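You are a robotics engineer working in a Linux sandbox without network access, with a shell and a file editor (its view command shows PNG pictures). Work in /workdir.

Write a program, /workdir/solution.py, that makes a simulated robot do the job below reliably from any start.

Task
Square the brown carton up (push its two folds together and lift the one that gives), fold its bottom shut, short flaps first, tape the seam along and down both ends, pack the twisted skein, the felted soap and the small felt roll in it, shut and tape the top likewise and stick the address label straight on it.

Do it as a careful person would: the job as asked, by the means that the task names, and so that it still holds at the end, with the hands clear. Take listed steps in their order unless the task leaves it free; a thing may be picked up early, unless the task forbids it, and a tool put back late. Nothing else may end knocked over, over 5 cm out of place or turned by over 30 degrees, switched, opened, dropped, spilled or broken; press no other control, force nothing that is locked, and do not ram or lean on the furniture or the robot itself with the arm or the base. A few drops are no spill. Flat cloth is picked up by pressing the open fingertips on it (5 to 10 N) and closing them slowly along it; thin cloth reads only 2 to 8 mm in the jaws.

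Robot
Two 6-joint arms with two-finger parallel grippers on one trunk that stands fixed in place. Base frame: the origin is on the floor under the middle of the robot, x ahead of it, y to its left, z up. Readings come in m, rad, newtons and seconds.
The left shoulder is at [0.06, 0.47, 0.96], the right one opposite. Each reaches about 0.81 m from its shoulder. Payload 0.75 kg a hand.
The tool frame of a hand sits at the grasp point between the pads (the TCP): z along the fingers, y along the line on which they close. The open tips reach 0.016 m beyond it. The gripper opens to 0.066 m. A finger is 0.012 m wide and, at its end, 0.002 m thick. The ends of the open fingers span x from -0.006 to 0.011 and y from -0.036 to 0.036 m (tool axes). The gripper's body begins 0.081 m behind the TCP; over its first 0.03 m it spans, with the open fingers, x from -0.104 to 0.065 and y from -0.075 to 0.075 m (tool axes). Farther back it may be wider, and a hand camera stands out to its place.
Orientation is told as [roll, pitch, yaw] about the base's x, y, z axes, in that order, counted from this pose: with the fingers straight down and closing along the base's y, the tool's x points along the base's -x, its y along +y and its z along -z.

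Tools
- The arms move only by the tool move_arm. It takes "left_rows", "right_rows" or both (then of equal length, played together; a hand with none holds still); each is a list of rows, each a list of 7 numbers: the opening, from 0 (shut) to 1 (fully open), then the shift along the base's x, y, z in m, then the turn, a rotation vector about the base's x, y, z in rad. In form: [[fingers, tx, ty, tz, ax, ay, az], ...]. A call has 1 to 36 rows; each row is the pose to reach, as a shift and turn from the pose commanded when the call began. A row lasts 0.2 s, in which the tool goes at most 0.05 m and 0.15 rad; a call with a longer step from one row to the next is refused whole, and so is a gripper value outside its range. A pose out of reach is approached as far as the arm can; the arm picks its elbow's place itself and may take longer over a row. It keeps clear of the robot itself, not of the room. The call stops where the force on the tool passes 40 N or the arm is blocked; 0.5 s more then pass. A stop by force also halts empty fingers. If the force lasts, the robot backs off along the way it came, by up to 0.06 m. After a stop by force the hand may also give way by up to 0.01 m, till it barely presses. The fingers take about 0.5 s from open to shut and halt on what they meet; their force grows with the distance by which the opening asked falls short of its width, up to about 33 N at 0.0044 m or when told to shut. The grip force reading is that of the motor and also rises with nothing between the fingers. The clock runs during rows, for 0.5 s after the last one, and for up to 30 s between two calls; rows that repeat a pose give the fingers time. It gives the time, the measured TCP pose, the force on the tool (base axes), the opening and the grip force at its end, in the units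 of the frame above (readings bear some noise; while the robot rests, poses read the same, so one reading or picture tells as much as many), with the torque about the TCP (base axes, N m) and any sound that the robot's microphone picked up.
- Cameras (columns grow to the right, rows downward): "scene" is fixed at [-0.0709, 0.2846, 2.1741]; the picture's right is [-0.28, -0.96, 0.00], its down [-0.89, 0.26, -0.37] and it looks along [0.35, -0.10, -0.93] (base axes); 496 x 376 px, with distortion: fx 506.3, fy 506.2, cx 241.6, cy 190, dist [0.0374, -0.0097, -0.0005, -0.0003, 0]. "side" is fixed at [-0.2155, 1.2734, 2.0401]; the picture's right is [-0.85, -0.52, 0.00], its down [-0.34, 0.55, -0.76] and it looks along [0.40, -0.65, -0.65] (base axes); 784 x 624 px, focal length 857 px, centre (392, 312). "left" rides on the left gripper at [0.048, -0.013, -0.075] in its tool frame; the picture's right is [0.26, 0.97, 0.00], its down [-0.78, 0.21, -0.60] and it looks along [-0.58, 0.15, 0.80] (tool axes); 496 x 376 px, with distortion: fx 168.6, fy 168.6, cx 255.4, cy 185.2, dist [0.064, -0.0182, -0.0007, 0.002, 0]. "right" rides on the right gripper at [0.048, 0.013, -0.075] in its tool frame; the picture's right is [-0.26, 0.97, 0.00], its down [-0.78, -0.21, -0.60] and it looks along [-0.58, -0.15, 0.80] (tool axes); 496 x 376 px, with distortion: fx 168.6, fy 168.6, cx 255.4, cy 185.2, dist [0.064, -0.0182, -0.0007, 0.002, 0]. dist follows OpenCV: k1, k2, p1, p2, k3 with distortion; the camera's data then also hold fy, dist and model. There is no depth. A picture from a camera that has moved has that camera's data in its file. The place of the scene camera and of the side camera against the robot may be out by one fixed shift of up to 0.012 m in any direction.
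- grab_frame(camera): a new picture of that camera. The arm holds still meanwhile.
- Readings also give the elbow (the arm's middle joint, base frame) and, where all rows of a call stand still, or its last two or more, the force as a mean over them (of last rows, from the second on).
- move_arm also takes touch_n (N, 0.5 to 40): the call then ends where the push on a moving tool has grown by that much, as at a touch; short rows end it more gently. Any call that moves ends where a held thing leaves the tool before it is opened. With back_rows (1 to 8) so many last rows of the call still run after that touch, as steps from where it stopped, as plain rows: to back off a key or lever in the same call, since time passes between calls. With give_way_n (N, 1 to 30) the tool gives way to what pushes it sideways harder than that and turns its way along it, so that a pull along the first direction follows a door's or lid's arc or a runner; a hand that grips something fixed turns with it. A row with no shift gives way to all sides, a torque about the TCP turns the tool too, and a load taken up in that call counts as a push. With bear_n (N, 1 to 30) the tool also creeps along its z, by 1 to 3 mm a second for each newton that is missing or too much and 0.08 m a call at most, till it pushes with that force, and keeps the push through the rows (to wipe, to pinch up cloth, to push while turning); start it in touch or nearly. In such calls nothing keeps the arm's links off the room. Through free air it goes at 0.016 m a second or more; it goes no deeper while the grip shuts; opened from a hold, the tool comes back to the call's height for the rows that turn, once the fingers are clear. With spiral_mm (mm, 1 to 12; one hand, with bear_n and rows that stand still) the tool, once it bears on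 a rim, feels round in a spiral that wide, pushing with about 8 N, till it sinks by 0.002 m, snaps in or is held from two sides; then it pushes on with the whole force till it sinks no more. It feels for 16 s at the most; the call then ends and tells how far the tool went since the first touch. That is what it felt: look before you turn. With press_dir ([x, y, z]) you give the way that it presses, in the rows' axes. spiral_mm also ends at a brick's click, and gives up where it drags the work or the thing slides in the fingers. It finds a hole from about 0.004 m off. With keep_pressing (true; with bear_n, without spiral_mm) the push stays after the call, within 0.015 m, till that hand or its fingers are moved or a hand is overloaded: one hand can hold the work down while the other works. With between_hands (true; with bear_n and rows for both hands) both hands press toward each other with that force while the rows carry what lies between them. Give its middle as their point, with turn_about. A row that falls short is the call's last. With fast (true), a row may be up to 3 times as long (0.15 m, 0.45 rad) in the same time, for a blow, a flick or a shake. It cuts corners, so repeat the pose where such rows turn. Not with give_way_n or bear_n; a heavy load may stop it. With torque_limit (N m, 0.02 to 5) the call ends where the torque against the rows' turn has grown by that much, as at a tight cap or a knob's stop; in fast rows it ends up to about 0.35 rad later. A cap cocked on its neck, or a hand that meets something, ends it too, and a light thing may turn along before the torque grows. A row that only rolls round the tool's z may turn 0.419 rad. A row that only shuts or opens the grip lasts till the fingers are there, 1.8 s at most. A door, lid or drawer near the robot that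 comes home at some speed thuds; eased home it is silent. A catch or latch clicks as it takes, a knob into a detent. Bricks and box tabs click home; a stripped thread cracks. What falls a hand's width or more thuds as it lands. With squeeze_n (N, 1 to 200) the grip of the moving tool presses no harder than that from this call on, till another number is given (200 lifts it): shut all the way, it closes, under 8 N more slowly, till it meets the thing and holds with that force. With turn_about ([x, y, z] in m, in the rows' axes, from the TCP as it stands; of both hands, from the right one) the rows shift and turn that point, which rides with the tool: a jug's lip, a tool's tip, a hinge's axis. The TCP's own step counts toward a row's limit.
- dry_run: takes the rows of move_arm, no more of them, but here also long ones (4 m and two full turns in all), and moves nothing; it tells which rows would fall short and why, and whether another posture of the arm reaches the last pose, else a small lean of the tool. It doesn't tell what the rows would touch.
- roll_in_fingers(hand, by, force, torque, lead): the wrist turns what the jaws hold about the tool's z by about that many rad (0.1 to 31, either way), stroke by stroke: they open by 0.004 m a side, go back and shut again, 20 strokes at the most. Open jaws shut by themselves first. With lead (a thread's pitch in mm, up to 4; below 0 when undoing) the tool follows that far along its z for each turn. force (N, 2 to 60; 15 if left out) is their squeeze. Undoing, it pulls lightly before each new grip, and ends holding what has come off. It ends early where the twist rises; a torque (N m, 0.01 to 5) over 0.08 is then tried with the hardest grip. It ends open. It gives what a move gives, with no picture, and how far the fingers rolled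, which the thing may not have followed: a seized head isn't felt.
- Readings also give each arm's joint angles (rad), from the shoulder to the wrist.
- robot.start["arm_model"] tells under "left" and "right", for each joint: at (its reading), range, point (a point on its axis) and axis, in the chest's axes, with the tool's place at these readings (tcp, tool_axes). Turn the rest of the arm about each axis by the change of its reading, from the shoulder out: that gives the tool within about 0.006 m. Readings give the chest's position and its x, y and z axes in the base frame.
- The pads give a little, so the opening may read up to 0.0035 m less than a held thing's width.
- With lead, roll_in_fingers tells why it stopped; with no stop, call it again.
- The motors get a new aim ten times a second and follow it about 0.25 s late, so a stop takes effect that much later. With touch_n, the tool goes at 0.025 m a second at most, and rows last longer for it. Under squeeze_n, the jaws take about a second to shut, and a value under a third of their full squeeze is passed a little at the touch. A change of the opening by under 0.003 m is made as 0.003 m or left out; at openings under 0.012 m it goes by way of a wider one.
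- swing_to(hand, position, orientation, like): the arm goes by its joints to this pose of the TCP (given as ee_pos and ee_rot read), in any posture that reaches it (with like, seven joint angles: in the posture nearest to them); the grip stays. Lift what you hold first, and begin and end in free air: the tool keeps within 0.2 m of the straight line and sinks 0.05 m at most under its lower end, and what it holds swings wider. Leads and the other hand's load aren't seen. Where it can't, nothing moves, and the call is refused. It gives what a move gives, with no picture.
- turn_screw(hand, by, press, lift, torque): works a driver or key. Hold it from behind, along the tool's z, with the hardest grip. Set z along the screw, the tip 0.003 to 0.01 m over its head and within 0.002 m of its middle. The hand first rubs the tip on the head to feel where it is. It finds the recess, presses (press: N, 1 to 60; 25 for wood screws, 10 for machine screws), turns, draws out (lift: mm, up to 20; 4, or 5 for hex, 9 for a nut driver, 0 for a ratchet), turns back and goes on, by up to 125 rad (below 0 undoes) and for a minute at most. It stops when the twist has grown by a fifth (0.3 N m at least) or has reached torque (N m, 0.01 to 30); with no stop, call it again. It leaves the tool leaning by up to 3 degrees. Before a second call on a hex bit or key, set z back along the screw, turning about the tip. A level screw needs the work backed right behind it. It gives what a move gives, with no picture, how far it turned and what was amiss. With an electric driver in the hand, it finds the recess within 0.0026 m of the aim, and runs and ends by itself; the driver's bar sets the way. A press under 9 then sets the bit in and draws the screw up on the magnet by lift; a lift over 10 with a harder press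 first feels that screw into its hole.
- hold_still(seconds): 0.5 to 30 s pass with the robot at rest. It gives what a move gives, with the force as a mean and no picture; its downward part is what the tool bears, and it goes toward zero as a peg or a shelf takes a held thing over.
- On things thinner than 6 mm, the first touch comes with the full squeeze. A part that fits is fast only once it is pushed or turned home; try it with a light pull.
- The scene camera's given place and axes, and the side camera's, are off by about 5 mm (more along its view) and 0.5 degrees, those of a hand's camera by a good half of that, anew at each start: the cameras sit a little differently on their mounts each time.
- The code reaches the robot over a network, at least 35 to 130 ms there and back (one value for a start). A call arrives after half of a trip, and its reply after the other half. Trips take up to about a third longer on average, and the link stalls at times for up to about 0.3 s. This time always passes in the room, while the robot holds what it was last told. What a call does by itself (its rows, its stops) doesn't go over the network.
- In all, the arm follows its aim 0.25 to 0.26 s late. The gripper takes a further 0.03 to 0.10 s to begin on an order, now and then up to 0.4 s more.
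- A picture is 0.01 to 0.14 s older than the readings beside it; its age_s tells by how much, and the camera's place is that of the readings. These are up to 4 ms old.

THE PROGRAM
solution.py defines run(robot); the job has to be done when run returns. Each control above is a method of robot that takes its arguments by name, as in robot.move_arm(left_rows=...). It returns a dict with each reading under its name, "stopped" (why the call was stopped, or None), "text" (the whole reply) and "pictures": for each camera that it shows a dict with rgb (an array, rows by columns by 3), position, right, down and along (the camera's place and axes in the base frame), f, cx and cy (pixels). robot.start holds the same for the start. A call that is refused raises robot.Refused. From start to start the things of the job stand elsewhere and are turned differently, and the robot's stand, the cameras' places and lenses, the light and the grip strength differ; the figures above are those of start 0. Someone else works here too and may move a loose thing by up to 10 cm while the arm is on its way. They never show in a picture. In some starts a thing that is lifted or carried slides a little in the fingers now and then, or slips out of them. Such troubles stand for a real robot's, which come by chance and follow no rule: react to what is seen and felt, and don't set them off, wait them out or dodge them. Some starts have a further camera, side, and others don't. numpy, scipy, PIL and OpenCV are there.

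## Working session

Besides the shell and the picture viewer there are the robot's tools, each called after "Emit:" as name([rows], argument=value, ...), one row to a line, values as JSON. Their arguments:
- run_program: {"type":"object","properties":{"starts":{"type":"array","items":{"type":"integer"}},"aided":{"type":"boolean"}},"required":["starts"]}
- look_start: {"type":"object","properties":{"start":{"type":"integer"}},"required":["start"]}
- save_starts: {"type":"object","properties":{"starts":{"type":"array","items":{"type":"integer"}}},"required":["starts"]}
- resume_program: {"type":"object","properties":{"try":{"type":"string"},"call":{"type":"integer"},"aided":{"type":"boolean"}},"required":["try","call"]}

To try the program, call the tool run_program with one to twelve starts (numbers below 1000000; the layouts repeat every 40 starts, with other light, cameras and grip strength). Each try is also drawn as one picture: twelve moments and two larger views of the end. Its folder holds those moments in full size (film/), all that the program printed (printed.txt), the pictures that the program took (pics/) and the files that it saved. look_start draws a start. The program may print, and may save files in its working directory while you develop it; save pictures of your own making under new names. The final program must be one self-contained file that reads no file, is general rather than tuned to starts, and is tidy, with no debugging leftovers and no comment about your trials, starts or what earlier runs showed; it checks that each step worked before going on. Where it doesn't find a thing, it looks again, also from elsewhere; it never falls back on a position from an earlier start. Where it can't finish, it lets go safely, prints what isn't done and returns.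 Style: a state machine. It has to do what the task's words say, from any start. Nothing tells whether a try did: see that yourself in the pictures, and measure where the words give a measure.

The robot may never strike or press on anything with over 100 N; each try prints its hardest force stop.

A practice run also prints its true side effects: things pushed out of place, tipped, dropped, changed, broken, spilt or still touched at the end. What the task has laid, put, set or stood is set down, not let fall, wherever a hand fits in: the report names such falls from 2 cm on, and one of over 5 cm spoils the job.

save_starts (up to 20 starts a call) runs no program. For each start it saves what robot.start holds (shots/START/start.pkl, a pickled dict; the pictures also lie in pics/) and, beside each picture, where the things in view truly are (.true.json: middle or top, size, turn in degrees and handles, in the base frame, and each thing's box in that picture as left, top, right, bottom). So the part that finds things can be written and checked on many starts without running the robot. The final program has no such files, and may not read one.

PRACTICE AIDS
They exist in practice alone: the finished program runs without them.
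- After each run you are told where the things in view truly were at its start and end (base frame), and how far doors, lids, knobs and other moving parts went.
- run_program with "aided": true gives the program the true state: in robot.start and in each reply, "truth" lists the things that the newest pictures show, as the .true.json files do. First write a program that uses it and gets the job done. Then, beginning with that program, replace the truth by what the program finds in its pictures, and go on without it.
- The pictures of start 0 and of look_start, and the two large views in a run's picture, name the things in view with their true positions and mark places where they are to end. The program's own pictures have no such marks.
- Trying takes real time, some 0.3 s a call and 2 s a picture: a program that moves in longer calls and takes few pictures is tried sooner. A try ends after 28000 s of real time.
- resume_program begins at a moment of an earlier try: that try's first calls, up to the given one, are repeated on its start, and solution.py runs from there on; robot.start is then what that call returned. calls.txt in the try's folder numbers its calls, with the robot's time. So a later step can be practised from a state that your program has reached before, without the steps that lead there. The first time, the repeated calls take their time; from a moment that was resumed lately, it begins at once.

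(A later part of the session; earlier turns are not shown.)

```bash
cd /workdir && for f in a_base b_eyes c_job d_run; do diff -u tmp/src180/$f.py dev/src/$f.py; done
```

```text
--- tmp/src180/b_eyes.py	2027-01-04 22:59:47.235687094 +0000
+++ dev/src/b_eyes.py	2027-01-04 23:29:21.341610122 +0000
@@ -13,7 +13,12 @@
          "roll": [("green", 0.019, (0, 0), (0.065, 0.019), 0.004, 0.018)],
          "soap": [("pink", 0.016, (0, 0), (0.041, 0.027), 0.018, 0.012)],
          "gun": [("teal", 0.054, (0.04, 0.0085), (0.037, 0.037), 0.037, 0), ("teal", 0.029, (-0.093, -0.018), (0.06, 0.012), 0.004, 0)],
-         "standing gun": [("orange", 0.075, (0.04, 0), (0.05, 0.026), 0.004, 0), ("teal", 0.027, (-0.09, 0), (0.063, 0.016), 0.004, 0)],
+         "standing gun": [("orange", 0.08, (0.04, 0), (0.05, 0.026), 0.004, 0), ("orange", 0.02, (0.138, 0), (0.018, 0.026), 0.004, 0),
+                          ("teal", 0.027, (-0.09, 0), (0.063, 0.016), 0.004, 0)],
+         "upturned gun": [("orange", 0.075, (0.04, 0), (0.05, 0.026), 0.004, 0), ("orange", 0.14, (0.112, 0), (0.018, 0.026), 0.004, 0),
+                          ("teal", 0.04, (-0.088, 0), (0.058, 0.016), 0.004, 0)],
+         "overturned gun": [("teal", 0.05, (0.055, -0.07), (0.028, 0.01), 0.01, 0), ("orange", 0.04, (0.055, -0.088), (0.035, 0.01), 0.01, 0),
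+                            ("teal", 0.03, (-0.081, -0.018), (0.057, 0.012), 0.004, 0)],
          "label": [("white", 0.075, (0, 0), (0.057, 0.038), 0, 0)]}
 
 
@@ -62,10 +67,6 @@
         flat = cv2.undistortPoints(np.asarray(pixels, float).reshape(-1, 1, 2), self.K, self.dist)[:, 0]
         return units(np.column_stack([flat, np.ones(len(flat))]))
 
-    def on_plane(self, pixels, z):
-        rays = self.bearings(pixels) @ self.axes.T
-        return self.position + rays * ((z - self.position[2]) / np.minimum(rays[:, 2:], -1e-3))
-
     @staticmethod
     def at(image, pixels, outside=0):
         column, row = np.rint(pixels[..., 0]).astype(int), np.rint(pixels[..., 1]).astype(int)
--- tmp/src180/c_job.py	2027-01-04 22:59:47.235743164 +0000
+++ dev/src/c_job.py	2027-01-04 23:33:03.489302254 +0000
@@ -21,6 +21,8 @@
 DOWN_THE_WALL = [[(-0.126, -0.007, -162)], [(-0.119, -0.007, -162, 2)], [(-0.119, -0.009, -162, 4)], [(-0.119, -0.011, -162, 6)],
                  [(-0.119, -0.028, -158, 6)], [(-0.119, -0.052, -152, 6)]]
 EFFORTS = 1.0, 1.12, 1.25, 1.4
+# How a tape gun that slips out may come to rest (on its plate, roller, roll or hub), and how much a likeness to that counts.
+GUN_RESTS = {"gun": 1.0, "standing gun": 1.1, "upturned gun": 1.1, "overturned gun": 0.85}
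 # The things to pack and where each is laid: from the carton's middle toward its far end and to the left, and the height
 # from which it is lowered by feel. They keep to the near end, so that the far flap has room to be creased.
 ITEMS = {"skein": (-0.025, -0.034, 0.043), "soap": (-0.025, 0.029, 0.05), "roll": (-0.033, -0.007, 0.057)}
@@ -44,7 +46,8 @@
 def footprint(name, place):
     """The blocks that a thing fills."""
     parts = {"gun": [((0.04, 0.0085), (0.104, 0.104, 0.058)), ((-0.09, -0.018), (0.13, 0.024, 0.046)), ((0.12, -0.035), (0.07, 0.06, 0.054))],
-             "standing gun": [((0, 0), (0.3, 0.06, 0.11))],
+             "standing gun": [((0, 0), (0.3, 0.06, 0.11))], "upturned gun": [((0, 0), (0.3, 0.06, 0.16))],
+             "overturned gun": [((0.015, -0.036), (0.3, 0.12, 0.06))],
              "label": [((0.026, 0), (0.13, 0.12, 0.075))]}.get(name) or [((0, 0), SIZES[name])]
     return [block(level(place) + rot(Z, place[2]) @ vec(*middle, size[2] / 2), place[2], size) for middle, size in parts]
 
@@ -71,6 +74,7 @@
         self.go, self.solid = self.hands.go, self.hands.solid
         self.places, self.homes, self.flat, self.opening, self.carton, self.front = {}, {}, None, 0, None, 0.2
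         self.visits, self.packed, self.taped, self.labelled = collections.Counter(), set(), set(), False
+        self.rests = {name: name for name in PARTS}
         self.maybe, self.goal, self.seat, self.label_grip, self.label_bite = [], None, None, None, 0.03
 
     def step(self, state):
@@ -127,6 +131,8 @@
         for arm in (self.R, self.L):
             if arm.holds in self.homes and arm.width < 0.012:
                 self.places[arm.holds], arm.holds = level(arm.p, self.places[arm.holds][2]), None
+            if not arm.holds and arm.p[2] > 1.08:
+                continue
             if arm.holds == "carton":
                 self.hands.lower(arm, 0.06 * (arm.width > 0.001))
             if arm.holds == "carton" or not arm.holds and arm.width > 0.001:
@@ -144,8 +150,8 @@
 
     def recover(self):
         self.free_hands()
-        if self.carton and self.gun_astray and self.visits["drag_gun"] < 4:
-            return "drag_gun"
+        if self.carton and self.gun_astray and self.visits["seek_gun"] < 8:
+            return "seek_gun"
         return "survey" if not self.carton else "inspect_lying" if self.carton.pose == "lying" and not self.maybe else "inspect"
 
     def give_up(self):
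@@ -164,19 +170,22 @@
         return target + away * (cos(rise) * heading(toward) + sin(rise) * Z), lean(toward + 180, 78 - rise), 1, NONE
 
     def note(self, name, place):
-        self.places[name], self.solid[name] = place, footprint(name, place)
+        self.places[name], self.solid[name] = place, footprint(self.rests[name], place)
 
     def locate(self, name, arm):
         """Find a thing anew: from where the hand is, else from other sides. Tells whether it lay as it was thought to."""
         old, views = self.places[name], [self.eyes.look(arm), self.eyes.look()]
-        for bearing in (None, 130, 175, 90):
+        rests = GUN_RESTS if name == "gun" and self.gun_astray else {name: 1.0}
+        for bearing, least in ((None, 0.45), (130, 0.45), (175, 0.45), (90, 0.36 if rests is GUN_RESTS else 0.45)):
             if bearing:
                 self.hands.travel({arm: self.lookout(arm, level(old), -bearing, 55, 0.3)})
                 views = views[-2:] + [self.eyes.look(arm), self.eyes.look()]
-            place, score = spot(name, views, old, 0.25 if bearing else 0.13)
-            if score > 0.45:
+            fits = [(rest, *spot(rest, views, old, 0.25 if bearing else 0.13)) for rest in rests]
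+            rest, place, score = max(fits, key=lambda fit: rests[fit[0]] * fit[2])
+            if score > least:
+                same, self.rests[name] = rest == self.rests[name], rest
                 self.note(name, level(place, old[2] + wrap(place[2] - old[2], period(name))))
-                return not bearing and apart(old, place) < 0.015
+                return same and not bearing and apart(old, place) < 0.015
         raise Unseen(f"the {name} is not to be seen")
 
     def lies_before(self, arm, name):
@@ -185,11 +194,12 @@
         if name == "label":
             off, share = label_offset(view, place)
             return share > 0.45 and norm(off) < 0.02
-        return apart(spot(name, [view], place, 0.13)[0], place) < 0.025
+        return apart(spot(self.rests[name], [view], place, 0.13)[0], place) < 0.025
 
     def reach_for(self, arm, name, options, way_for):
         """Go to the second point of the best way to a thing, and see at both points that it still lies there. Gives that way."""
-        for attempt in range(5):
+        rest = self.rests[name]
+        for attempt in itertools.takewhile(lambda _: self.rests[name] == rest, range(5)):
             chosen = self.hands.enter(arm, options, way_for, [name])
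             if self.locate(name, arm):
                 way = way_for(*chosen)
@@ -708,12 +718,17 @@
         return [(p + z * Z - k * back, axes, 0.85) for z, k in ((0.13, 1), (0.062, 0), (0, 0))]
 
     @property
+    def gun_off(self):
+        return norm((self.places["gun"] - self.homes["gun"][0]) * vec(1, 1, 0.0015))
+
+    @property
     def gun_astray(self):
-        return norm((self.places["gun"] - self.homes["gun"][0]) * vec(1, 1, 0.0015)) > 0.02
+        return self.rests["gun"] != "gun" or self.gun_off > 0.02
 
-    def hemming(self, *grasp):
+    def hemming(self, way):
         """How deep the hand at the gun's handle, fingers and all, would reach into what stands around."""
-        return overlap(self.R.balls(*self.to_handle(self.places["gun"], *grasp)[2]), self.solid["label"] + self.solid.get("carton", []))
+        bench = between((self.front + 0.42, -1, 0), (1, 1, 0.89))
+        return overlap(self.R.balls(*way[2][:3]), self.solid["label"] + self.solid.get("carton", []) + [bench])
 
     def seat_cost(self, seat):
         way = self.taping(seat)
@@ -727,7 +742,7 @@
             return old + yielding * (self.places["gun"] - old)
 
         way = self.reach_for(R, "gun", options, lambda *grasp: self.to_handle(self.places["gun"], *grasp) + self.to_handle(home(), *grasp)[::-1])
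-        if yielding and self.gun_astray and self.hemming(35, 0) > 0.004:
+        if yielding and self.gun_astray and self.hemming(self.to_handle(self.places["gun"], 35, 0)) > 0.004:
             raise Trouble("the fingers have no room at the tape gun")
         self.go({R: way[2]}, step=0.012)
         self.hands.jaws([R], 0)
@@ -737,40 +752,66 @@
         self.taken(R, "gun", home(), way[:2:-1])
         return True
 
+    def seek_gun(self):
+        """Look where and how a tape gun that is astray has come to rest."""
+        self.locate("gun", self.R)
+        if self.rests["gun"] == "overturned gun":
+            return "drag_gun" if self.gun_off > 0.04 else "turn_gun"
+        return "lay_gun" if self.rests["gun"] != "gun" else "drag_gun" if self.gun_astray else "recover"
+
     def drag_gun(self):
-        """Slide the tape gun to its home, by the part of its handle that the fingers get at."""
-        R = self.R
-        try:
-            self.locate("gun", R)
-        except Unseen:
-            return "lay_gun"
-        grasps = [(tilt, 0, behind, roll) for tilt in (-20, 0, 20, 35) for behind in (0, 0.04, 0.08) for roll in (0, 180)]
-        if self.gun_astray and self.grasp_gun([(100 * self.hemming(*grasp) + 10 * grasp[2], *grasp) for grasp in grasps]):
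+        """Slide the tape gun to its home, by the part of its handle that the fingers get at. For a wide turn it is lifted."""
+        R, grasps = self.R, [(tilt, 0, behind, roll) for tilt in (-35, -20, 0, 20, 35) for behind in (0, 0.04, 0.08) for roll in (0, 180)]
+        if self.grasp_gun([(100 * self.hemming(self.to_handle(self.places["gun"], *grasp)) + 10 * grasp[2], *grasp) for grasp in grasps]):
             (home, way), R.holds = self.homes["gun"], None
+            if abs(wrap(home[2] - self.places["gun"][2])) > 45:
+                self.go({R: [(p + 0.1 * Z, axes, None, GUN_WEIGHT) for p, axes in (R.aim, way[2])]}, step=0.008, swing=0.06)
             self.go({R: (*way[2], None, 0.5 * GUN_WEIGHT)}, step=0.005, swing=0.04)
             self.note("gun", home)
         return "recover"
 
+    def upend_gun(self, options, way_for):
+        """Take the tape gun at the third point of the best way, lead it along the rest and draw the fingers out."""
+        R = self.R
+        way = self.reach_for(R, "gun", [(dislike + 100 * self.hemming(way_for(*grasp)), *grasp) for dislike, *grasp in options], way_for)
+        self.go({R: way[2]}, step=0.007)
+        self.hands.jaws([R], 0)
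+        if R.width > 0.012:
+            self.go({R: [(p, axes, 0, 0.5 * GUN_WEIGHT) for p, axes, *_ in way[3:]]}, step=0.008, swing=0.06)
+            self.note("gun", self.homes["gun"][0])
+        self.hands.jaws([R], 0.85, NONE)
+        self.go({R: (R.aim[0] - 0.04 * R.R[:, 2],)}, step=0.008)
+        return "recover"
+
     def lay_gun(self):
-        """A tape gun that has come to stand on its roller is taken by the top of its roll and leant back onto its side."""
-        R, name = self.R, "standing gun"
+        """A tape gun that is on edge is slid to beside its home and leant over onto its plate."""
+        side = 1 if self.rests["gun"] == "standing gun" else -1
 
-        def way(tilt, roll):
-            edge = level(place) + rot(Z, place[2]) @ vec(HUB[0], 0.029, 0)
-            top, axes = rot(Z, place[2]) @ vec(0, -0.029, 0.09), lean(place[2], tilt, roll)
-            tips = [rot(heading(place[2]), -angle) for angle in (0, 14, 28, 42)]
-            return [tip_at(edge + top + 0.06 * Z, axes, 1)] + [tip_at(edge + tip @ top, tip @ axes) for tip in tips]
-
-        self.places[name] = self.places["gun"]
-        self.locate(name, R)
-        place, self.solid["gun"] = self.places.pop(name), self.solid.pop(name)
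-        poses = way(*self.hands.enter(R, [(0.01 * tilt, tilt, roll) for tilt in (0, 15, 30) for roll in (0, 180)], way))
-        self.go({R: poses[1]}, step=0.01)
-        self.hands.jaws([R], 0)
-        self.go({R: poses[2:]}, step=0.008)
-        self.note("gun", place + 0.07 * heading(place[2] + 90))
-        self.let_go(R)
-        return "drag_gun"
+        def way(tilt, roll, off):
+            def hold(place, up, angle=0):
+                axes, tip = rot(Z, place[2]), rot(X, -side * angle)
+                handle = vec(-0.085, 0.029 * side, up) + tip @ vec(0, -0.029 * side, 0.016 - 0.007 * side)
+                return tip_at(level(place) + axes @ handle, axes @ tip @ lean(0, tilt, roll), 1)
+
+            place, home = self.places["gun"], self.homes["gun"][0]
+            beside = home - off * side * heading(home[2] + 90)
+            return [hold(place, up) for up in (0.16, 0.09, 0, 0.008)] + [hold(beside, 0.008, angle) for angle in (0, 16, 32, 48)]
+
+        return self.upend_gun([(0.01 * abs(tilt) + 10 * (0.06 - off), tilt, roll, off)
+                               for tilt in (-30, -15, 0, 15, 30) for roll in (0, 180) for off in (0.06, 0.03, 0)], way)
+
+    def turn_gun(self):
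+        """A tape gun on its wrong side is lifted by the end of its handle till it hangs, spun half round and laid down again."""
+        def way(tilt, roll, sense):
+            def hold(forward, up, slant=0, spin=0):
+                place = self.places["gun"]
+                return level(place) + rot(Z, place[2]) @ (HANDLE + vec(forward - 0.06, 0, up)), lean(place[2], slant, roll + sense * spin), 0.85
+
+            arc = [(0.28 * (1 - cos(angle)), 0.027 + 0.28 * sin(angle), tilt) for angle in (0, 20, 40, 60)]
+            return ([hold(0, up, tilt) for up in (0.16, 0.09)] + [hold(*point) for point in arc]
+                    + [hold(0.1, 0.31, 0, spin) for spin in (0, 90, 180)] + [hold(*point, 180) for point in arc[::-1]])
+
+        return self.upend_gun([(0.05 * (45 - tilt), tilt, roll, sense) for tilt in (45, 35) for roll in (0, 180) for sense in (1, -1)], way)
 
     def take_gun(self):
         """A gun that someone has moved will be put back midway between its two places."""
```

```bash
cd /workdir && sed -n 1,300p dev/src/c_job.py
```

```text
# ---------------------------------------------------------------- the job

TRIES = 12
# Angles of flaps from upright, inward. A short flap only passes between long flaps that are ajar.
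AJAR, HALF_SHUT, SHUT = -6.0, 25.0, 87.0
GUN_WEIGHT = 3.5 * Z
# The way of the gun's roller, in stretches of points: toward the far end, up from the top, pitch of the gun, push
# toward the far end and push down.
TO_THE_WALL = [[(0.145, 0.04, -98), (0.14, -0.036, -82)]]
ON_THE_WALL = [[(0.119, -0.036, -79, -8)], [(0.119, -0.032, -79, -9)], [(0.119, -0.026, -80, -10)], [(0.119, -0.022, -81, -11.2)]]
UP_THE_WALL = [[(0.119, -0.018, -82, -8.5), (0.119, 0.002, -90, -8)]]
ONTO_THE_TOP = [[(0.119, 0.009, -102, -6.5), (0.115, 0.017, -112, -3), (0.095, 0.014, -116, 0, 2.5)],
                [(0.067, 0.012, -116, 0, 8)]]
OVER_THE_EDGE = [[(0.085, 0.028, -116), (0.07, 0.028, -116), (0.07, 0.012, -116, 0, 8.5)]]
ALONG_THE_TOP = [[(0.03, 0.012, -110, 0, 8.5)],
                 [(0.0, 0.012, -110, 0, 8.5), (-0.03, 0.012, -115, 0, 8.5)],
                 [(-0.06, 0.012, -125, 0, 8), (-0.08, 0.012, -135, 0, 7.5)],
                 [(-0.105, 0.012, -146, 0, 7.5), (-0.134, 0.006, -155, 0, 2.5), (-0.132, 0.0, -162)]]
DOWN_THE_WALL = [[(-0.126, -0.007, -162)], [(-0.119, -0.007, -162, 2)], [(-0.119, -0.009, -162, 4)], [(-0.119, -0.011, -162, 6)],
                 [(-0.119, -0.028, -158, 6)], [(-0.119, -0.052, -152, 6)]]
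EFFORTS = 1.0, 1.12, 1.25, 1.4
# How a tape gun that slips out may come to rest (on its plate, roller, roll or hub), and how much a likeness to that counts.
GUN_RESTS = {"gun": 1.0, "standing gun": 1.1, "upturned gun": 1.1, "overturned gun": 0.85}
# The things to pack and where each is laid: from the carton's middle toward its far end and to the left, and the height
# from which it is lowered by feel. They keep to the near end, so that the far flap has room to be creased.
ITEMS = {"skein": (-0.025, -0.034, 0.043), "soap": (-0.025, 0.029, 0.05), "roll": (-0.033, -0.007, 0.057)}
SIZES = {"skein": (0.15, 0.038, 0.037), "roll": (0.13, 0.037, 0.038), "soap": (0.082, 0.054, 0.032)}
# Where the left hand looks from at first (x, y, z, heading, tilt, roll); the right hand mirrors it.
SURVEY = [(0.30, 0.42, 1.02, 0, 15, 0), (0.33, 0.45, 0.98, -50, 30, 0), (0.34, 0.33, 1.0, -60, 45, 50),
          (0.33, 0.22, 0.98, -30, 20, 90), (0.28, 0.18, 1.0, -20, 35, 0), (0.32, 0.17, 0.96, -50, 40, -60),
          (0.30, 0.20, 1.0, 20, 35, -40), (0.33, 0.30, 0.97, 40, 25, 0), (0.27, 0.33, 1.03, -15, 45, 0),
          (0.2, 0.27, 1.04, -10, 20, 0)]


def apart(a, b):
    """How far two places (x, y, yaw) differ, with a turn counted 0.1 m from its middle."""
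    return norm(np.subtract(a[:2], b[:2])) + 0.1 * abs(math.radians(wrap(a[2] - b[2], 180)))


def harder(stretches, effort):
    return [[(*point[:3], *(effort * push for push in point[3:])) for point in stretch] for stretch in stretches]


def footprint(name, place):
    """The blocks that a thing fills."""
    parts = {"gun": [((0.04, 0.0085), (0.104, 0.104, 0.058)), ((-0.09, -0.018), (0.13, 0.024, 0.046)), ((0.12, -0.035), (0.07, 0.06, 0.054))],
             "standing gun": [((0, 0), (0.3, 0.06, 0.11))], "upturned gun": [((0, 0), (0.3, 0.06, 0.16))],
             "overturned gun": [((0.015, -0.036), (0.3, 0.12, 0.06))],
             "label": [((0.026, 0), (0.13, 0.12, 0.075))]}.get(name) or [((0, 0), SIZES[name])]
    return [block(level(place) + rot(Z, place[2]) @ vec(*middle, size[2] / 2), place[2], size) for middle, size in parts]


def sprawl(place, fingers=True):
    """Balls that fill the room which the flat carton, and the hands at its folds, take on the table."""
    spots = [(x, y, 0.012) for x in (-0.097, -0.04, 0.18, 0.237) for y in np.linspace(-0.113, 0.113, 7)]
    spots += [(-0.128, -0.02, 0.026), (-0.128, 0.02, 0.026), (ramp(place[1], 0.1, 0.15, -0.175, -0.128), 0, 0.022),
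              (0.272, -0.01, 0.024), (0.272, 0.01, 0.024)] * fingers
    return np.array([(*(level(place, TABLE + 0.019) + rot(Z, place[2]) @ vec(x, y, 0)), radius) for x, y, radius in spots])


def lying(place, opening):
    """The carton that lies on a long wall at a place, with the short walls raised by an angle."""
    return Carton("lying", *(place + 0.072 * cos(opening) * heading(place[2])), opening - 90)


class Job:
    """A state machine: each state does one step, checks it and names the next state."""

    def __init__(self, robot):
        self.hands = Hands(robot)
        self.L, self.R, self.eyes = self.hands.L, self.hands.R, Eyes(self.hands)
        self.go, self.solid = self.hands.go, self.hands.solid
        self.places, self.homes, self.flat, self.opening, self.carton, self.front = {}, {}, None, 0, None, 0.2
        self.visits, self.packed, self.taped, self.labelled = collections.Counter(), set(), set(), False
        self.rests = {name: name for name in PARTS}
        self.maybe, self.goal, self.seat, self.label_grip, self.label_bite = [], None, None, None, 0.03

    def step(self, state):
        """Run one state and name the next."""
        self.visits[state] += 1
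        if self.visits[state] > TRIES:
            return "give_up"
        try:
            return getattr(self, state)()
        except (Trouble, self.hands.robot.Refused) as trouble:
            print(f"{state}: {trouble}")
            return "done" if state == "give_up" else "recover"

    def next_step(self):
        """The step that the squared carton, as it was last seen, is ready for."""
        pose, (far, left, near, right) = self.carton.pose, self.carton.flaps
        if pose in ("lying", "on end"):
            return "stand_up" if pose == "lying" else "set_upright"
        if pose in self.taped:
            return "tip_over" if pose == "bottom up" else "press_label" if self.label_on_top() is not None else "take_label"
        if self.to_pack and apart(self.carton.numbers, self.packing_berth()) > 0.03 + 0.005 * self.visits["fetch"]:
            return "fetch"
        if self.to_pack:
            return "stow" if self.L.holds else "pick" if max(left, right) < -25 else "spread"
        if min(left, right) > 72:
            return "check_tape"
        if right > HALF_SHUT:
            return "shove" if self.astray else "fold_near" if abs(left) < 12 else "fold_right"
        if not -14 < left < (3 if pose == "upright" else 14):
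            return "spread" if left > 0 else "gather"
        creased = far > SHUT - 4 * min(self.visits["crease_far"], 4) and self.visits["crease_far"] > self.visits["fold_right"]
        return "fold_near" if creased and near > 30 else "fold_short"

    @property
    def to_pack(self):
        return [name for name in ITEMS if name not in self.packed and self.carton.pose == "upright"]

    # ------------------------------------------------------------ mishaps

    def put_back(self, arm):
        """Set the thing in this hand down at its home."""
        name = arm.holds
        place, way = self.homes[name]
        if name == "gun":
            way = [(p - axes @ (self.seat[0] + self.seat[1] @ HANDLE), axes) for p, axes in way]
        self.hands.enter(arm, [(0.0,)], lambda: way)
        self.go({arm: [way[1], (way[2][0] + 0.002 * Z, None, None, 0.3 * GUN_WEIGHT * (name == "gun"))]}, step=0.009)
        self.hands.jaws([arm], 1, NONE)
        self.note(name, place)
        self.go({arm: way[0]})

    def free_hands(self):
        """Set down what the hands hold, but for the label, and back them off. What has slipped out is sought below."""
        for arm in (self.R, self.L):
            if arm.holds in self.homes and arm.width < 0.012:
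                self.places[arm.holds], arm.holds = level(arm.p, self.places[arm.holds][2]), None
            if not arm.holds and arm.p[2] > 1.08:
                continue
            if arm.holds == "carton":
                self.hands.lower(arm, 0.06 * (arm.width > 0.001))
            if arm.holds == "carton" or not arm.holds and arm.width > 0.001:
                self.let_go(arm)
            if arm.holds == "gun":
                self.go({arm: (arm.aim[0] + 0.025 * unit(level(arm.p + arm.R @ self.roller - self.carton.top, 0)), None, None, GUN_WEIGHT)}, step=0.008)
                bent = [arm.eased(max(arm.aim_q[2], elbow)) for elbow in (0.7, 0.78, 0.86, 0.95)]
                below = self.solid["stand"] + self.solid["table"]
                self.go({arm: [arm.aim] + [(p, axes) for p, axes in bent if not overlap(arm.balls(p - 0.02 * Z, axes), below)]}, swing=0.05)
            back = 0.08 * level(arm.shoulder - arm.p, 0) + np.clip(1.1 - arm.p[2], 0.0, 0.12) * Z
            self.go({arm: (arm.aim[0] + back, None, None, NONE)}, step=0.015)
            self.hands.settle(arm, within=0.006)
            if arm.holds in self.homes:
                self.put_back(arm)

    def recover(self):
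        self.free_hands()
        if self.carton and self.gun_astray and self.visits["seek_gun"] < 8:
            return "seek_gun"
        return "survey" if not self.carton else "inspect_lying" if self.carton.pose == "lying" and not self.maybe else "inspect"

    def give_up(self):
        steps = {"square the carton up": self.opening > 72, "shut and tape its bottom": "bottom up" in self.taped,
                 **{f"pack the {name}": name in self.packed for name in ITEMS},
                 "shut and tape its top": "upright" in self.taped, "stick the label on straight": self.labelled}
        print("Not done:", ", ".join(step for step, done in steps.items() if not done))
        self.free_hands()
        return "done"

    # ------------------------------------------------------------ looking

    def lookout(self, arm, target, bearing=105, rise=42, away=0.27):
        """A pose from which the hand's camera has a target clear of the fingers."""
        toward = bearing * arm.side
        return target + away * (cos(rise) * heading(toward) + sin(rise) * Z), lean(toward + 180, 78 - rise), 1, NONE

    def note(self, name, place):
        self.places[name], self.solid[name] = place, footprint(self.rests[name], place)

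    def locate(self, name, arm):
        """Find a thing anew: from where the hand is, else from other sides. Tells whether it lay as it was thought to."""
        old, views = self.places[name], [self.eyes.look(arm), self.eyes.look()]
        rests = GUN_RESTS if name == "gun" and self.gun_astray else {name: 1.0}
        for bearing, least in ((None, 0.45), (130, 0.45), (175, 0.45), (90, 0.36 if rests is GUN_RESTS else 0.45)):
            if bearing:
                self.hands.travel({arm: self.lookout(arm, level(old), -bearing, 55, 0.3)})
                views = views[-2:] + [self.eyes.look(arm), self.eyes.look()]
            fits = [(rest, *spot(rest, views, old, 0.25 if bearing else 0.13)) for rest in rests]
            rest, place, score = max(fits, key=lambda fit: rests[fit[0]] * fit[2])
            if score > least:
                same, self.rests[name] = rest == self.rests[name], rest
                self.note(name, level(place, old[2] + wrap(place[2] - old[2], period(name))))
                return same and not bearing and apart(old, place) < 0.015
        raise Unseen(f"the {name} is not to be seen")

    def lies_before(self, arm, name):
        """Whether a hand that is close to a thing sees it in its place."""
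        view, place = self.eyes.look(arm), self.places[name]
        if name == "label":
            off, share = label_offset(view, place)
            return share > 0.45 and norm(off) < 0.02
        return apart(spot(self.rests[name], [view], place, 0.13)[0], place) < 0.025

    def reach_for(self, arm, name, options, way_for):
        """Go to the second point of the best way to a thing, and see at both points that it still lies there. Gives that way."""
        rest = self.rests[name]
        for attempt in itertools.takewhile(lambda _: self.rests[name] == rest, range(5)):
            chosen = self.hands.enter(arm, options, way_for, [name])
            if self.locate(name, arm):
                way = way_for(*chosen)
                self.go({arm: way[1]}, free=True)
                if attempt > 1 or self.lies_before(arm, name):
                    return way
                self.go({arm: way[0]})
        raise Trouble(f"the {name} does not stay where it is seen")

    def taken(self, arm, name, home, way):
        """Note that a hand has taken a thing, where it is to be put back, and the way down to there."""
        arm.holds, self.solid[name], self.homes[name] = name, [], (home, [pose[:2] for pose in way])

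    def watch(self, *arms, flaps=()):
        """Find the carton anew, and the angles of these flaps; these arms are free to go and look."""
        for bearing, span, least in ((105, 0.13, 0.72), (135, 0.13, 0.68), (80, 0.24, 0.64)):
            if arms:
                self.hands.travel({arm: self.lookout(arm, self.carton.middle + 0.03 * Z, bearing, 51, 0.29) for arm in arms})
            numbers, share, carton = find_carton([self.carton] + self.maybe, self.eyes.look_all(), flaps, span)
            if share > least:
                carton.numbers = numbers
                self.carton, self.solid["carton"], self.maybe = carton, carton.blocks(), []
                return
        raise Trouble("the carton does not show as it should")

    def confirm(self):
        """Make sure that nobody has moved the carton while a hand was on its way."""
        numbers, share, carton = find_carton([self.carton], self.eyes.look_all(), (), 0.13)
        if share > 0.68 and apart(numbers, carton.numbers) > 0.015:
            carton.numbers = numbers
            raise Trouble("the carton has been moved")

    def inspect(self):
        """Look at the squared carton with the free hands, and name the step that it is ready for."""
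        loose = self.carton.pose in {"bottom up", "upright"} - self.taped
        self.watch(*(arm for arm in (self.L, self.R) if not arm.holds), flaps=FLAPS * loose)
        return self.next_step()

    def watch_lying(self, wide=0.132, unmoved=0.72):
        """Find the lying carton anew, flat or opened by some angle; tells whether it shows. unmoved: how well it must in its old place."""
        views = self.eyes.look_all()

        def find(place, angle, span):
            if angle < 5:
                return *find_flat(views, place, span, min(40, 8 + 230 * span)), 0
            numbers, share = lying(place, angle).fit(views, span)
            return numbers[:3] + 0.072 * sin(numbers[3]) * heading(numbers[2]), share, 90 + numbers[3]

        others = sorted((a for a in (0, 12, 26, 42, 58, 74, 88) if abs(a - self.opening) > 5), key=lambda a: abs(a - self.opening))
        for angle, span in [(self.opening, 0.024), (self.opening, wide)] + [(a, wide) for a in others]:
            place, share, angle = find(self.flat, angle, span)
            if share > 0.6:
                place, share, angle = find(place, angle, 0.006)
            if share > (unmoved if apart(place, self.flat) < 0.006 else 0.72):
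                self.flat, self.opening, self.carton = place, angle, lying(place, angle)
                self.solid["carton"] = self.carton.blocks() if angle else []
                return True
        return False

    def lies_still(self):
        place, opening = self.flat, self.opening
        return self.watch_lying(unmoved=0.63) and apart(place, self.flat) < 0.008 and abs(opening - self.opening) < 6

    def inspect_lying(self):
        """Look at the lying carton with both hands, and name the step that it is ready for."""
        middle = level(self.flat, TABLE + 0.07 * sin(self.opening)) + 0.07 * cos(self.opening) * heading(self.flat[2])
        for bearing, away, wide in ((125, 0.27, 0.132), (100, 0.33, 0.25)):
            self.hands.travel({arm: self.lookout(arm, middle, bearing, away=away) for arm in (self.L, self.R)})
            if self.watch_lying(wide):
                return "make_room" if self.opening < 25 else "flatten" if self.opening < 72 else "stand_up"
        raise Trouble("the lying carton is not to be seen")

    def survey(self):
        """Look round with both hands, calibrate on what is seen and find the things."""
        self.solid["back"], views = [between((0.5, -1, 0), (1, 1, 1.04))], []
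        for x, y, z, toward, tilt, roll in SURVEY:
            self.hands.travel({arm: (vec(x, y * arm.side, z), lean(toward * arm.side, tilt, roll * arm.side), 1)
                               for arm in (self.L, self.R)})
            views += [self.eyes.look(self.L), self.eyes.look(self.R)]
        views.append(self.eyes.look())
        self.flat, share = self.eyes.calibrate(views)
        if share < 0.55:
            return "survey"
        for name in (*ITEMS, "gun", "label"):
            side = 1 if name in ITEMS else -1
            place, score = spot(name, [v for v in views if not v.arm or v.arm.side == side], (self.flat[0] + 0.04, 0.36 * side), 0.3)
            if score < 0.4:
                return "survey"
            self.note(name, place)
        self.front = table_front(views, min(place[0] for place in (self.flat, *self.places.values())))
        self.solid["back"] = [between((self.front + 0.35, -0.02, 0), (1, 0.7, 1.04)), between((self.front + 0.49, -1, 0), (1, 1, 1.1))]
        self.carton, self.homes["gun"] = lying(self.flat, 0), (self.places["gun"], [])
        return "make_room"

    # ------------------------------------------------------------ squaring the carton

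    def berth(self, yaw, wish, nearest=0.36, gap=0.045):
        """A place for the standing carton at the table's front, as near to the y wished for as other things allow."""
```

```bash
cd /workdir && sed -n 680,960p dev/src/c_job.py; cat dev/src/x4.py
```

```text
        if R.p[2] > R.aim[0][2] + 0.012:
            self.go({R: way[-3:] + way[-1:] * 8}, step=0.006)
        carton.flaps[RIGHT], before = 90, carton.numbers.copy()
        self.watch()
        if R.p[2] > R.aim[0][2] + 0.012 or apart(before, carton.numbers) > 0.03:
            raise Trouble("the right flap has not gone down")
        return "fold_left"

    def fold_left(self):
        """Fold the left long flap, and hold both long flaps down with the left hand."""
        L, R, carton = self.L, self.R, self.carton
        inward, axes = carton.crease(LEFT)[2], lean(carton.yaw, 35)

        def straddle(angle):
            grip = ramp(angle, 60, 90, 1, 0.8)
            point = carton.on_flap(LEFT, angle, ramp(angle, 0, 90, 0.055, 0.048), 0.0025) - 0.072 * heading(carton.yaw)
            return tip_at(point + 0.033 * grip * inward, axes, grip,
                          ramp(angle, 0, 20, 0, 6) * cos(angle) * inward - np.interp(angle, [0, 60, 90], [0, 6, 16]) * Z)

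        way = [straddle(angle) for angle in (-40, -25, 0, 10, 20, 30, 45, 55, 65, 75, 85, 90) if angle > min(carton.flaps[LEFT], 90) - 15]
        if norm(L.tip - carton.top) > 0.12:
            self.hands.travel({L: (way[0][0] + 0.04 * Z, axes, 1, NONE)})
        else:
            self.go({L: [(L.aim[0] + 0.025 * Z - 0.004 * inward, None, None, NONE), (L.aim[0] + 0.05 * Z - 0.006 * inward, axes, 1)]}, step=0.015)
        self.go({L: way}, step=0.01)
        self.go({R: [(R.p + 0.03 * Z, None, None, NONE), (R.p + 0.08 * Z + 0.06 * inward,)]})
        carton.flaps[:] = 90
        self.watch(R, flaps=[LEFT])
        if carton.flaps[LEFT] < 40 or abs(L.tip[2] - carton.top[2]) > 0.009 or self.astray:
            raise Trouble("the long flaps have not gone down as they should")
        return "take_gun"

    # ------------------------------------------------------------ taping

    def to_handle(self, place, tilt, skew, behind=0.0, roll=180):
        """The way down to the tape gun's handle; it slants where the arm would be too stretched to lift the gun."""
        p, axes = level(place, TABLE + 0.029) + rot(Z, place[2]) @ (HANDLE - behind * X), lean(place[2] + skew, tilt, roll)
        back = ramp(self.R.range_to(p), 0.56, 0.63, 0, 0.06) * heading(place[2])
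        return [(p + z * Z - k * back, axes, 0.85) for z, k in ((0.13, 1), (0.062, 0), (0, 0))]

    @property
    def gun_off(self):
        return norm((self.places["gun"] - self.homes["gun"][0]) * vec(1, 1, 0.0015))

    @property
    def gun_astray(self):
        return self.rests["gun"] != "gun" or self.gun_off > 0.02

    def hemming(self, way):
        """How deep the hand at the gun's handle, fingers and all, would reach into what stands around."""
        bench = between((self.front + 0.42, -1, 0), (1, 1, 0.89))
        return overlap(self.R.balls(*way[2][:3]), self.solid["label"] + self.solid.get("carton", []) + [bench])

    def seat_cost(self, seat):
        way = self.taping(seat)
        return self.R.rate(way)[0] + 40 * max(0.0, self.R.postures(*way[1][:2])[1] + 0.04)

    def grasp_gun(self, options, yielding=0.0):
        """Shut the right hand on the gun's handle; tells whether it holds it. Its home yields by a share to where it lies."""
        R, old = self.R, self.homes["gun"][0]

        def home():
            return old + yielding * (self.places["gun"] - old)

        way = self.reach_for(R, "gun", options, lambda *grasp: self.to_handle(self.places["gun"], *grasp) + self.to_handle(home(), *grasp)[::-1])
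        if yielding and self.gun_astray and self.hemming(self.to_handle(self.places["gun"], 35, 0)) > 0.004:
            raise Trouble("the fingers have no room at the tape gun")
        self.go({R: way[2]}, step=0.012)
        self.hands.jaws([R], 0)
        if not 0.018 < R.width < 0.026:
            self.let_go(R)
            return False
        self.taken(R, "gun", home(), way[:2:-1])
        return True

    def seek_gun(self):
        """Look where and how a tape gun that is astray has come to rest."""
        self.locate("gun", self.R)
        if self.rests["gun"] == "overturned gun":
            return "drag_gun" if self.gun_off > 0.04 else "turn_gun"
        return "lay_gun" if self.rests["gun"] != "gun" else "drag_gun" if self.gun_astray else "recover"

    def drag_gun(self):
        """Slide the tape gun to its home, by the part of its handle that the fingers get at. For a wide turn it is lifted."""
        R, grasps = self.R, [(tilt, 0, behind, roll) for tilt in (-35, -20, 0, 20, 35) for behind in (0, 0.04, 0.08) for roll in (0, 180)]
        if self.grasp_gun([(100 * self.hemming(self.to_handle(self.places["gun"], *grasp)) + 10 * grasp[2], *grasp) for grasp in grasps]):
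            (home, way), R.holds = self.homes["gun"], None
            if abs(wrap(home[2] - self.places["gun"][2])) > 45:
                self.go({R: [(p + 0.1 * Z, axes, None, GUN_WEIGHT) for p, axes in (R.aim, way[2])]}, step=0.008, swing=0.06)
            self.go({R: (*way[2], None, 0.5 * GUN_WEIGHT)}, step=0.005, swing=0.04)
            self.note("gun", home)
        return "recover"

    def upend_gun(self, options, way_for):
        """Take the tape gun at the third point of the best way, lead it along the rest and draw the fingers out."""
        R = self.R
        way = self.reach_for(R, "gun", [(dislike + 100 * self.hemming(way_for(*grasp)), *grasp) for dislike, *grasp in options], way_for)
        self.go({R: way[2]}, step=0.007)
        self.hands.jaws([R], 0)
        if R.width > 0.012:
            self.go({R: [(p, axes, 0, 0.5 * GUN_WEIGHT) for p, axes, *_ in way[3:]]}, step=0.008, swing=0.06)
            self.note("gun", self.homes["gun"][0])
        self.hands.jaws([R], 0.85, NONE)
        self.go({R: (R.aim[0] - 0.04 * R.R[:, 2],)}, step=0.008)
        return "recover"

    def lay_gun(self):
        """A tape gun that is on edge is slid to beside its home and leant over onto its plate."""
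        side = 1 if self.rests["gun"] == "standing gun" else -1

        def way(tilt, roll, off):
            def hold(place, up, angle=0):
                axes, tip = rot(Z, place[2]), rot(X, -side * angle)
                handle = vec(-0.085, 0.029 * side, up) + tip @ vec(0, -0.029 * side, 0.016 - 0.007 * side)
                return tip_at(level(place) + axes @ handle, axes @ tip @ lean(0, tilt, roll), 1)

            place, home = self.places["gun"], self.homes["gun"][0]
            beside = home - off * side * heading(home[2] + 90)
            return [hold(place, up) for up in (0.16, 0.09, 0, 0.008)] + [hold(beside, 0.008, angle) for angle in (0, 16, 32, 48)]

        return self.upend_gun([(0.01 * abs(tilt) + 10 * (0.06 - off), tilt, roll, off)
                               for tilt in (-30, -15, 0, 15, 30) for roll in (0, 180) for off in (0.06, 0.03, 0)], way)

    def turn_gun(self):
        """A tape gun on its wrong side is lifted by the end of its handle till it hangs, spun half round and laid down again."""
        def way(tilt, roll, sense):
            def hold(forward, up, slant=0, spin=0):
                place = self.places["gun"]
                return level(place) + rot(Z, place[2]) @ (HANDLE + vec(forward - 0.06, 0, up)), lean(place[2], slant, roll + sense * spin), 0.85

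            arc = [(0.28 * (1 - cos(angle)), 0.027 + 0.28 * sin(angle), tilt) for angle in (0, 20, 40, 60)]
            return ([hold(0, up, tilt) for up in (0.16, 0.09)] + [hold(*point) for point in arc]
                    + [hold(0.1, 0.31, 0, spin) for spin in (0, 90, 180)] + [hold(*point, 180) for point in arc[::-1]])

        return self.upend_gun([(0.05 * (45 - tilt), tilt, roll, sense) for tilt in (45, 35) for roll in (0, 180) for sense in (1, -1)], way)

    def take_gun(self):
        """A gun that someone has moved will be put back midway between its two places."""
        R = self.R
        if not self.grasp_gun([(self.seat_cost(gun_seat(tilt)) + 0.04 * abs(skew), tilt, skew)
                               for tilt in range(25, 41, 5) for skew in (-6, -3, 0, 3, 6)], 0.5):
            return "recover" if self.gun_astray else "take_gun"
        self.seat = gun_seat(math.degrees(math.acos(-R.R[2, 2])))
        self.go({R: (self.to_handle(self.places["gun"], 0, 0)[0][0], None, None, GUN_WEIGHT)}, step=0.015)
        return "right_gun"

    def right_gun(self):
        """A gun that has sagged in the fingers shortens the reach: it is set right against the carton's side."""
        R, right = self.R, heading(self.carton.yaw - 90)
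        best = min(map(gun_seat, range(28, 45, 4)), key=self.seat_cost)

        def way(x, pitch):
            poses = [(self.gun_pose(seat, x, z, pitch), off) for seat, z, off in
                     ((self.seat, 0.04, 0.14), (self.seat, -0.025, 0.125), (self.seat, -0.025, 0.103), (best, -0.025, 0.1), (best, -0.02, 0.125), (best, 0.05, 0.125))]
            return [(p + off * right, *more) for (p, *more), off in poses]

        options = [(3 * abs(x - 0.04), x, pitch) for x in (0.0, 0.04, 0.08) for pitch in (-70, -90, -110, -130)]
        self.seat_gun()
        chosen = self.hands.enter(R, options, way)
        for _ in range(3):
            self.seat_gun()
            if self.seat_cost(self.seat) < self.seat_cost(best) + 0.35 or self.seat[1][2, 0] < best[1][2, 0] + 0.07:
                break
            self.go({R: way(*chosen)}, step=0.012, swing=0.06)
        return "tape"

    def seat_gun(self):
        """Look how the gun sits in the right hand."""
        if self.R.width < 0.012:
            raise Trouble("the tape gun is not in the hand")
        seat, share = find_held_gun(self.eyes.look(self.R), self.R.p, self.R.R)
        origin, axes = self.seat = seat if share > 0.72 else self.seat
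        self.R.load = np.array([(*(origin + axes @ part), radius) for part, radius in
                                ((HUB, 0.058), (ROLLER - 0.02 * X, 0.035), (HANDLE - 0.09 * X, 0.018))])

    @property
    def roller(self):
        return self.seat[0] + self.seat[1] @ ROLLER

    @property
    def roller_at(self):
        """Where the roller is, from the middle of the carton's top and in its axes."""
        return (self.R.p + self.R.R @ self.roller - self.carton.top) @ rot(Z, self.carton.yaw)

    def gun_pose(self, seat, x, z, pitch, forward=0.0, down=0.0):
        """The way point for a point of the roller's way. At the walls the gun is turned against the arm's yielding."""
        seam = heading(self.carton.yaw)
        nose, side = sin(pitch) * Z - cos(pitch) * seam, np.cross(seam, Z)
        axes = rot(Z, -np.sign(x) * ramp(abs(x), 0.08, 0.119, 0, 4)) @ np.column_stack([nose, np.cross(side, nose), side]) @ seat[1].T
        return self.carton.top + x * seam + z * Z - axes @ (seat[0] + seat[1] @ ROLLER), axes, None, GUN_WEIGHT + forward * seam - down * Z

    def taping(self, seat):
        return [self.gun_pose(seat, *point) for point in sum(TO_THE_WALL + ON_THE_WALL[:1] + UP_THE_WALL + ONTO_THE_TOP + ALONG_THE_TOP + DOWN_THE_WALL, [])]

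    def seat_under(self, push=0.0):
        """The gun twists in the fingers as it is pushed against a wall: its seat once that push has dropped to this."""
        now = self.R.push @ heading(self.carton.yaw)
        back = rot(Z, azimuth(self.seat[1][:, 0]) * (min(push / now, 1.0) - 1 if abs(now) > 1 else 0.0))
        return back @ self.seat[0], back @ self.seat[1]

    def roll_tape(self, stretches, *axes):
        """Lead the roller, steering it sideways and along these axes. Gives the number of rips heard as the tape unrolls."""
        self.hands.heard = ""
        for stretch in stretches:
            self.seat_gun()
            self.go({self.R: [self.gun_pose(self.seat_under(*point[3:4]), *point) for point in stretch]}, step=0.007)
            for axis in (heading(self.carton.yaw + 90), *axes):
                self.R.steer(axis, self.roller)
        return self.hands.heard.count("rip")

    def start_tape(self):
        """Press the roller on the far wall, harder and higher till the tape takes, and roll it onto the top. Tells whether that worked."""
        self.roll_tape(TO_THE_WALL)
        for effort, stretch in zip(EFFORTS, ON_THE_WALL):
            if self.roll_tape([stretch]):
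                break
        rips = self.roll_tape(harder(UP_THE_WALL, max(effort, EFFORTS[1])) + ONTO_THE_TOP)
        caught = bool(self.roller_at[0] > 0.085)
        return rips + self.roll_tape(OVER_THE_EDGE * caught + ALONG_THE_TOP[:1]) >= 2 and self.roller_at[0] < 0.07

    def end_tape(self):
        """Roll down the near wall; again and harder where the tape does not take or the roller rides up over the edge."""
        for effort in EFFORTS:
            rips = 0
            for stretch in harder(DOWN_THE_WALL, effort):
                rips += self.roll_tape([stretch], Z)
                x, _, z = self.roller_at
                if x > -0.105 and z > -0.008:
                    break
            if rips >= 2 and z < -0.025:
                return True
        return False

    def tear_tape(self):
        """Tip the gun onto its blade and lift it off, as far as the wrist can follow."""
        R, (x, _, z) = self.R, self.roller_at
        for less in (0, 12, 24, 36):
            way = [self.gun_pose(self.seat, 1.3 * x, z + 0.015, ramp(x, -0.12, 0.12, -130 - less / 2, -95)),
                   self.gun_pose(self.seat, 1.25 * x, z + 0.14, -110 + less * np.sign(x))]
            if R.strain(self.hands.sample(R, [R.aim] + way), R.aim_q) < 2:
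                break
        self.go({R: way}, step=0.012)

    def step_aside(self):
        """Take the left hand off the carton."""
        L, left = self.L, heading(self.carton.yaw + 90)
        self.go({L: [(L.p + 0.04 * Z, None, None, NONE), (L.p + 0.055 * Z + 0.1 * left,)]}, step=0.02)

    def steady(self):
        """Press the shut carton down with the left hand, beside the seam."""
        inward = self.carton.crease(LEFT)[2]

        def press(roll, skew):
            point, axes = self.carton.top - 0.047 * inward + 0.015 * heading(self.carton.yaw), lean(azimuth(inward) + skew, 45, roll)
            return [tip_at(point + 0.05 * Z - 0.02 * inward, axes, 0, NONE), tip_at(point + 0.012 * Z, axes), tip_at(point, axes, 0, -12 * Z)]

        way = press(*self.hands.enter(self.L, [(0.01 * skew, roll, skew) for roll in (90, -90) for skew in (0, 10, 20)], press))
        self.go({self.L: way[1]}, free=True)
        self.go({self.L: way[2]}, step=0.006)

    def tape(self):
        """Roll tape up the far wall, along the seam and down the near wall, and tear it off over the blade.

        The left hand holds the flaps down till the tape does, and then steps aside.
        """
        self.hands.enter(self.R, [(0.0,)], lambda: self.taping(self.seat), ["carton", "hand"])
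        laid = self.start_tape()
        if laid and self.L.grip:
            self.step_aside()
            self.steady()
        laid = laid and self.roll_tape(ALONG_THE_TOP[1:]) >= 4 and self.end_tape()
        self.tear_tape()
        if not laid and self.visits["tape"] % 2:
            return "right_gun"
        self.step_aside()
        return "put_gun"

    def put_gun(self):
        self.seat_gun()
        self.put_back(self.R)
        return "check_tape"
DROP, COUNT, RNG = [None], [0], [None]
_play = Hands.play
def play(self, rows, gain):
    R = self.R
    if DROP[0] is None or R not in rows: return _play(self, rows, gain)
    k = int(DROP[0] * (len(rows[R]) - 1)); DROP[0] = None
    way = (rows[R] + rows[R][-1:] * 4)[:k + 4]
    _play(self, {R: [(p, A, 0.5 if i >= k else g, f) for i, (p, A, g, f) in enumerate(way)]}, gain)
    self.jaws([R], 0, NONE); self.jaws([R], 0, NONE); R.holds = "gun"
    raise Stopped("let fall")
Hands.play = play
def gun_truth(self):
    self.eyes.look(); t = SPY[0].fresh(1).get("teal tape gun")
    if not t: self.eyes.look(self.R); t = SPY[0].fresh(1).get("teal tape gun")
    return t and f"{t['centre']} {t['yaw']:.0f} t{t.get('tilt')}"
def make_room(self):
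    if COUNT[0]: print("   end", gun_truth(self), self.rests["gun"])
    else:
        RNG[0] = np.random.default_rng(int(abs(self.flat[0]) * 1e6) + CFG.get("seed", 0)); print("home", self.homes["gun"][0].round(2), round(self.front, 2))
    if self.gun_astray or COUNT[0] >= CFG["drops"]: return "done"
    COUNT[0] += 1; self.visits.clear(); self.visits["shove"] = 0
    self.carton = Carton(("bottom up", "upright")[RNG[0].integers(2)], 0, 0, 0); self.carton.numbers[:3] = self.taping_berth(); self.carton.flaps[:] = 90
    self.solid["carton"] = self.carton.blocks()
    return "take_gun"
def right_gun(self):
    R, right, rng = self.R, heading(self.carton.yaw - 90), RNG[0]
    stage, share = rng.choice(CFG.get("stages", [0, 1, 2])), rng.uniform(0.25, 0.95)
    self.seat_gun(); print(f" s{stage}", end=" ")
    def way(x, pitch):
        p, *more = self.gun_pose(self.seat, x, 0.04, pitch); return [(p + 0.14 * right, *more), (p + 0.11 * right - 0.06 * Z, *more)]
    try:
        DROP[0] = share if stage == 0 else None
        self.hands.enter(R, [(3 * abs(x - 0.04), x, pitch) for x in (0.0, 0.04, 0.08) for pitch in (-70, -90, -110, -130)], way)
        DROP[0] = share * 0.7 if stage == 1 else None
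        self.hands.enter(R, [(0.0,)], lambda: self.taping(self.seat), ["carton", "hand"])
        self.go({R: self.gun_pose(self.seat, -0.15, 0.1, -110)})
        DROP[0] = 0.72 + 0.25 * share
        self.put_back(R)
    except Stopped: pass
    self.free_hands(); print(gun_truth(self))
    return "recover"
Job.make_room = Job.inspect = make_room; Job.right_gun = right_gun

def true_rest(t):
    return "gun" if t.get("tilt", 0) < 45 else "overturned gun" if t["tilt"] > 135 else "standing gun" if t["handles"][0][2] - t["centre"][2] < -0.0205 else "upturned gun"
_spot2 = spot
def spot(name, views, *a, **k):
    p, score = _spot2(name, views, *a, **k); t = SPY[0].fresh(len(views) * 2).get("teal tape gun")
    if CFG.get("cheat") and name in GUN_RESTS and len(views) < 5 and t and JOB[0].gun_astray:
        return vec(*t["centre"][:2], t["yaw"]) - (name == "overturned gun") * rot(Z, t["yaw"]) @ vec(0.015, -0.036, 0), float(name == true_rest(t))
    return p, score
_stop = Hands.jaws

_print = print
def print(*a, **k):
    if k or not isinstance(a[0], str) or "_gun: " not in a[0]: return _print(*a, **k)
    SAID[a[0][:22]] += 1
    if SAID[a[0][:22]] < 2: _print(a[0][:90])

_seek = Job.seek_gun
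def seek_gun(self):
    r = _seek(self); t = SPY[0].fresh(8).get("teal tape gun")
    log("  SEEK", self.rests["gun"], self.places["gun"], t and (true_rest(t), t["centre"], t["yaw"]))
    if t and true_rest(t) != self.rests["gun"]: print("  WRONG", SPY[0].n, self.rests["gun"][:4], "for", true_rest(t)[:4])
    return r
Job.seek_gun = seek_gun
```

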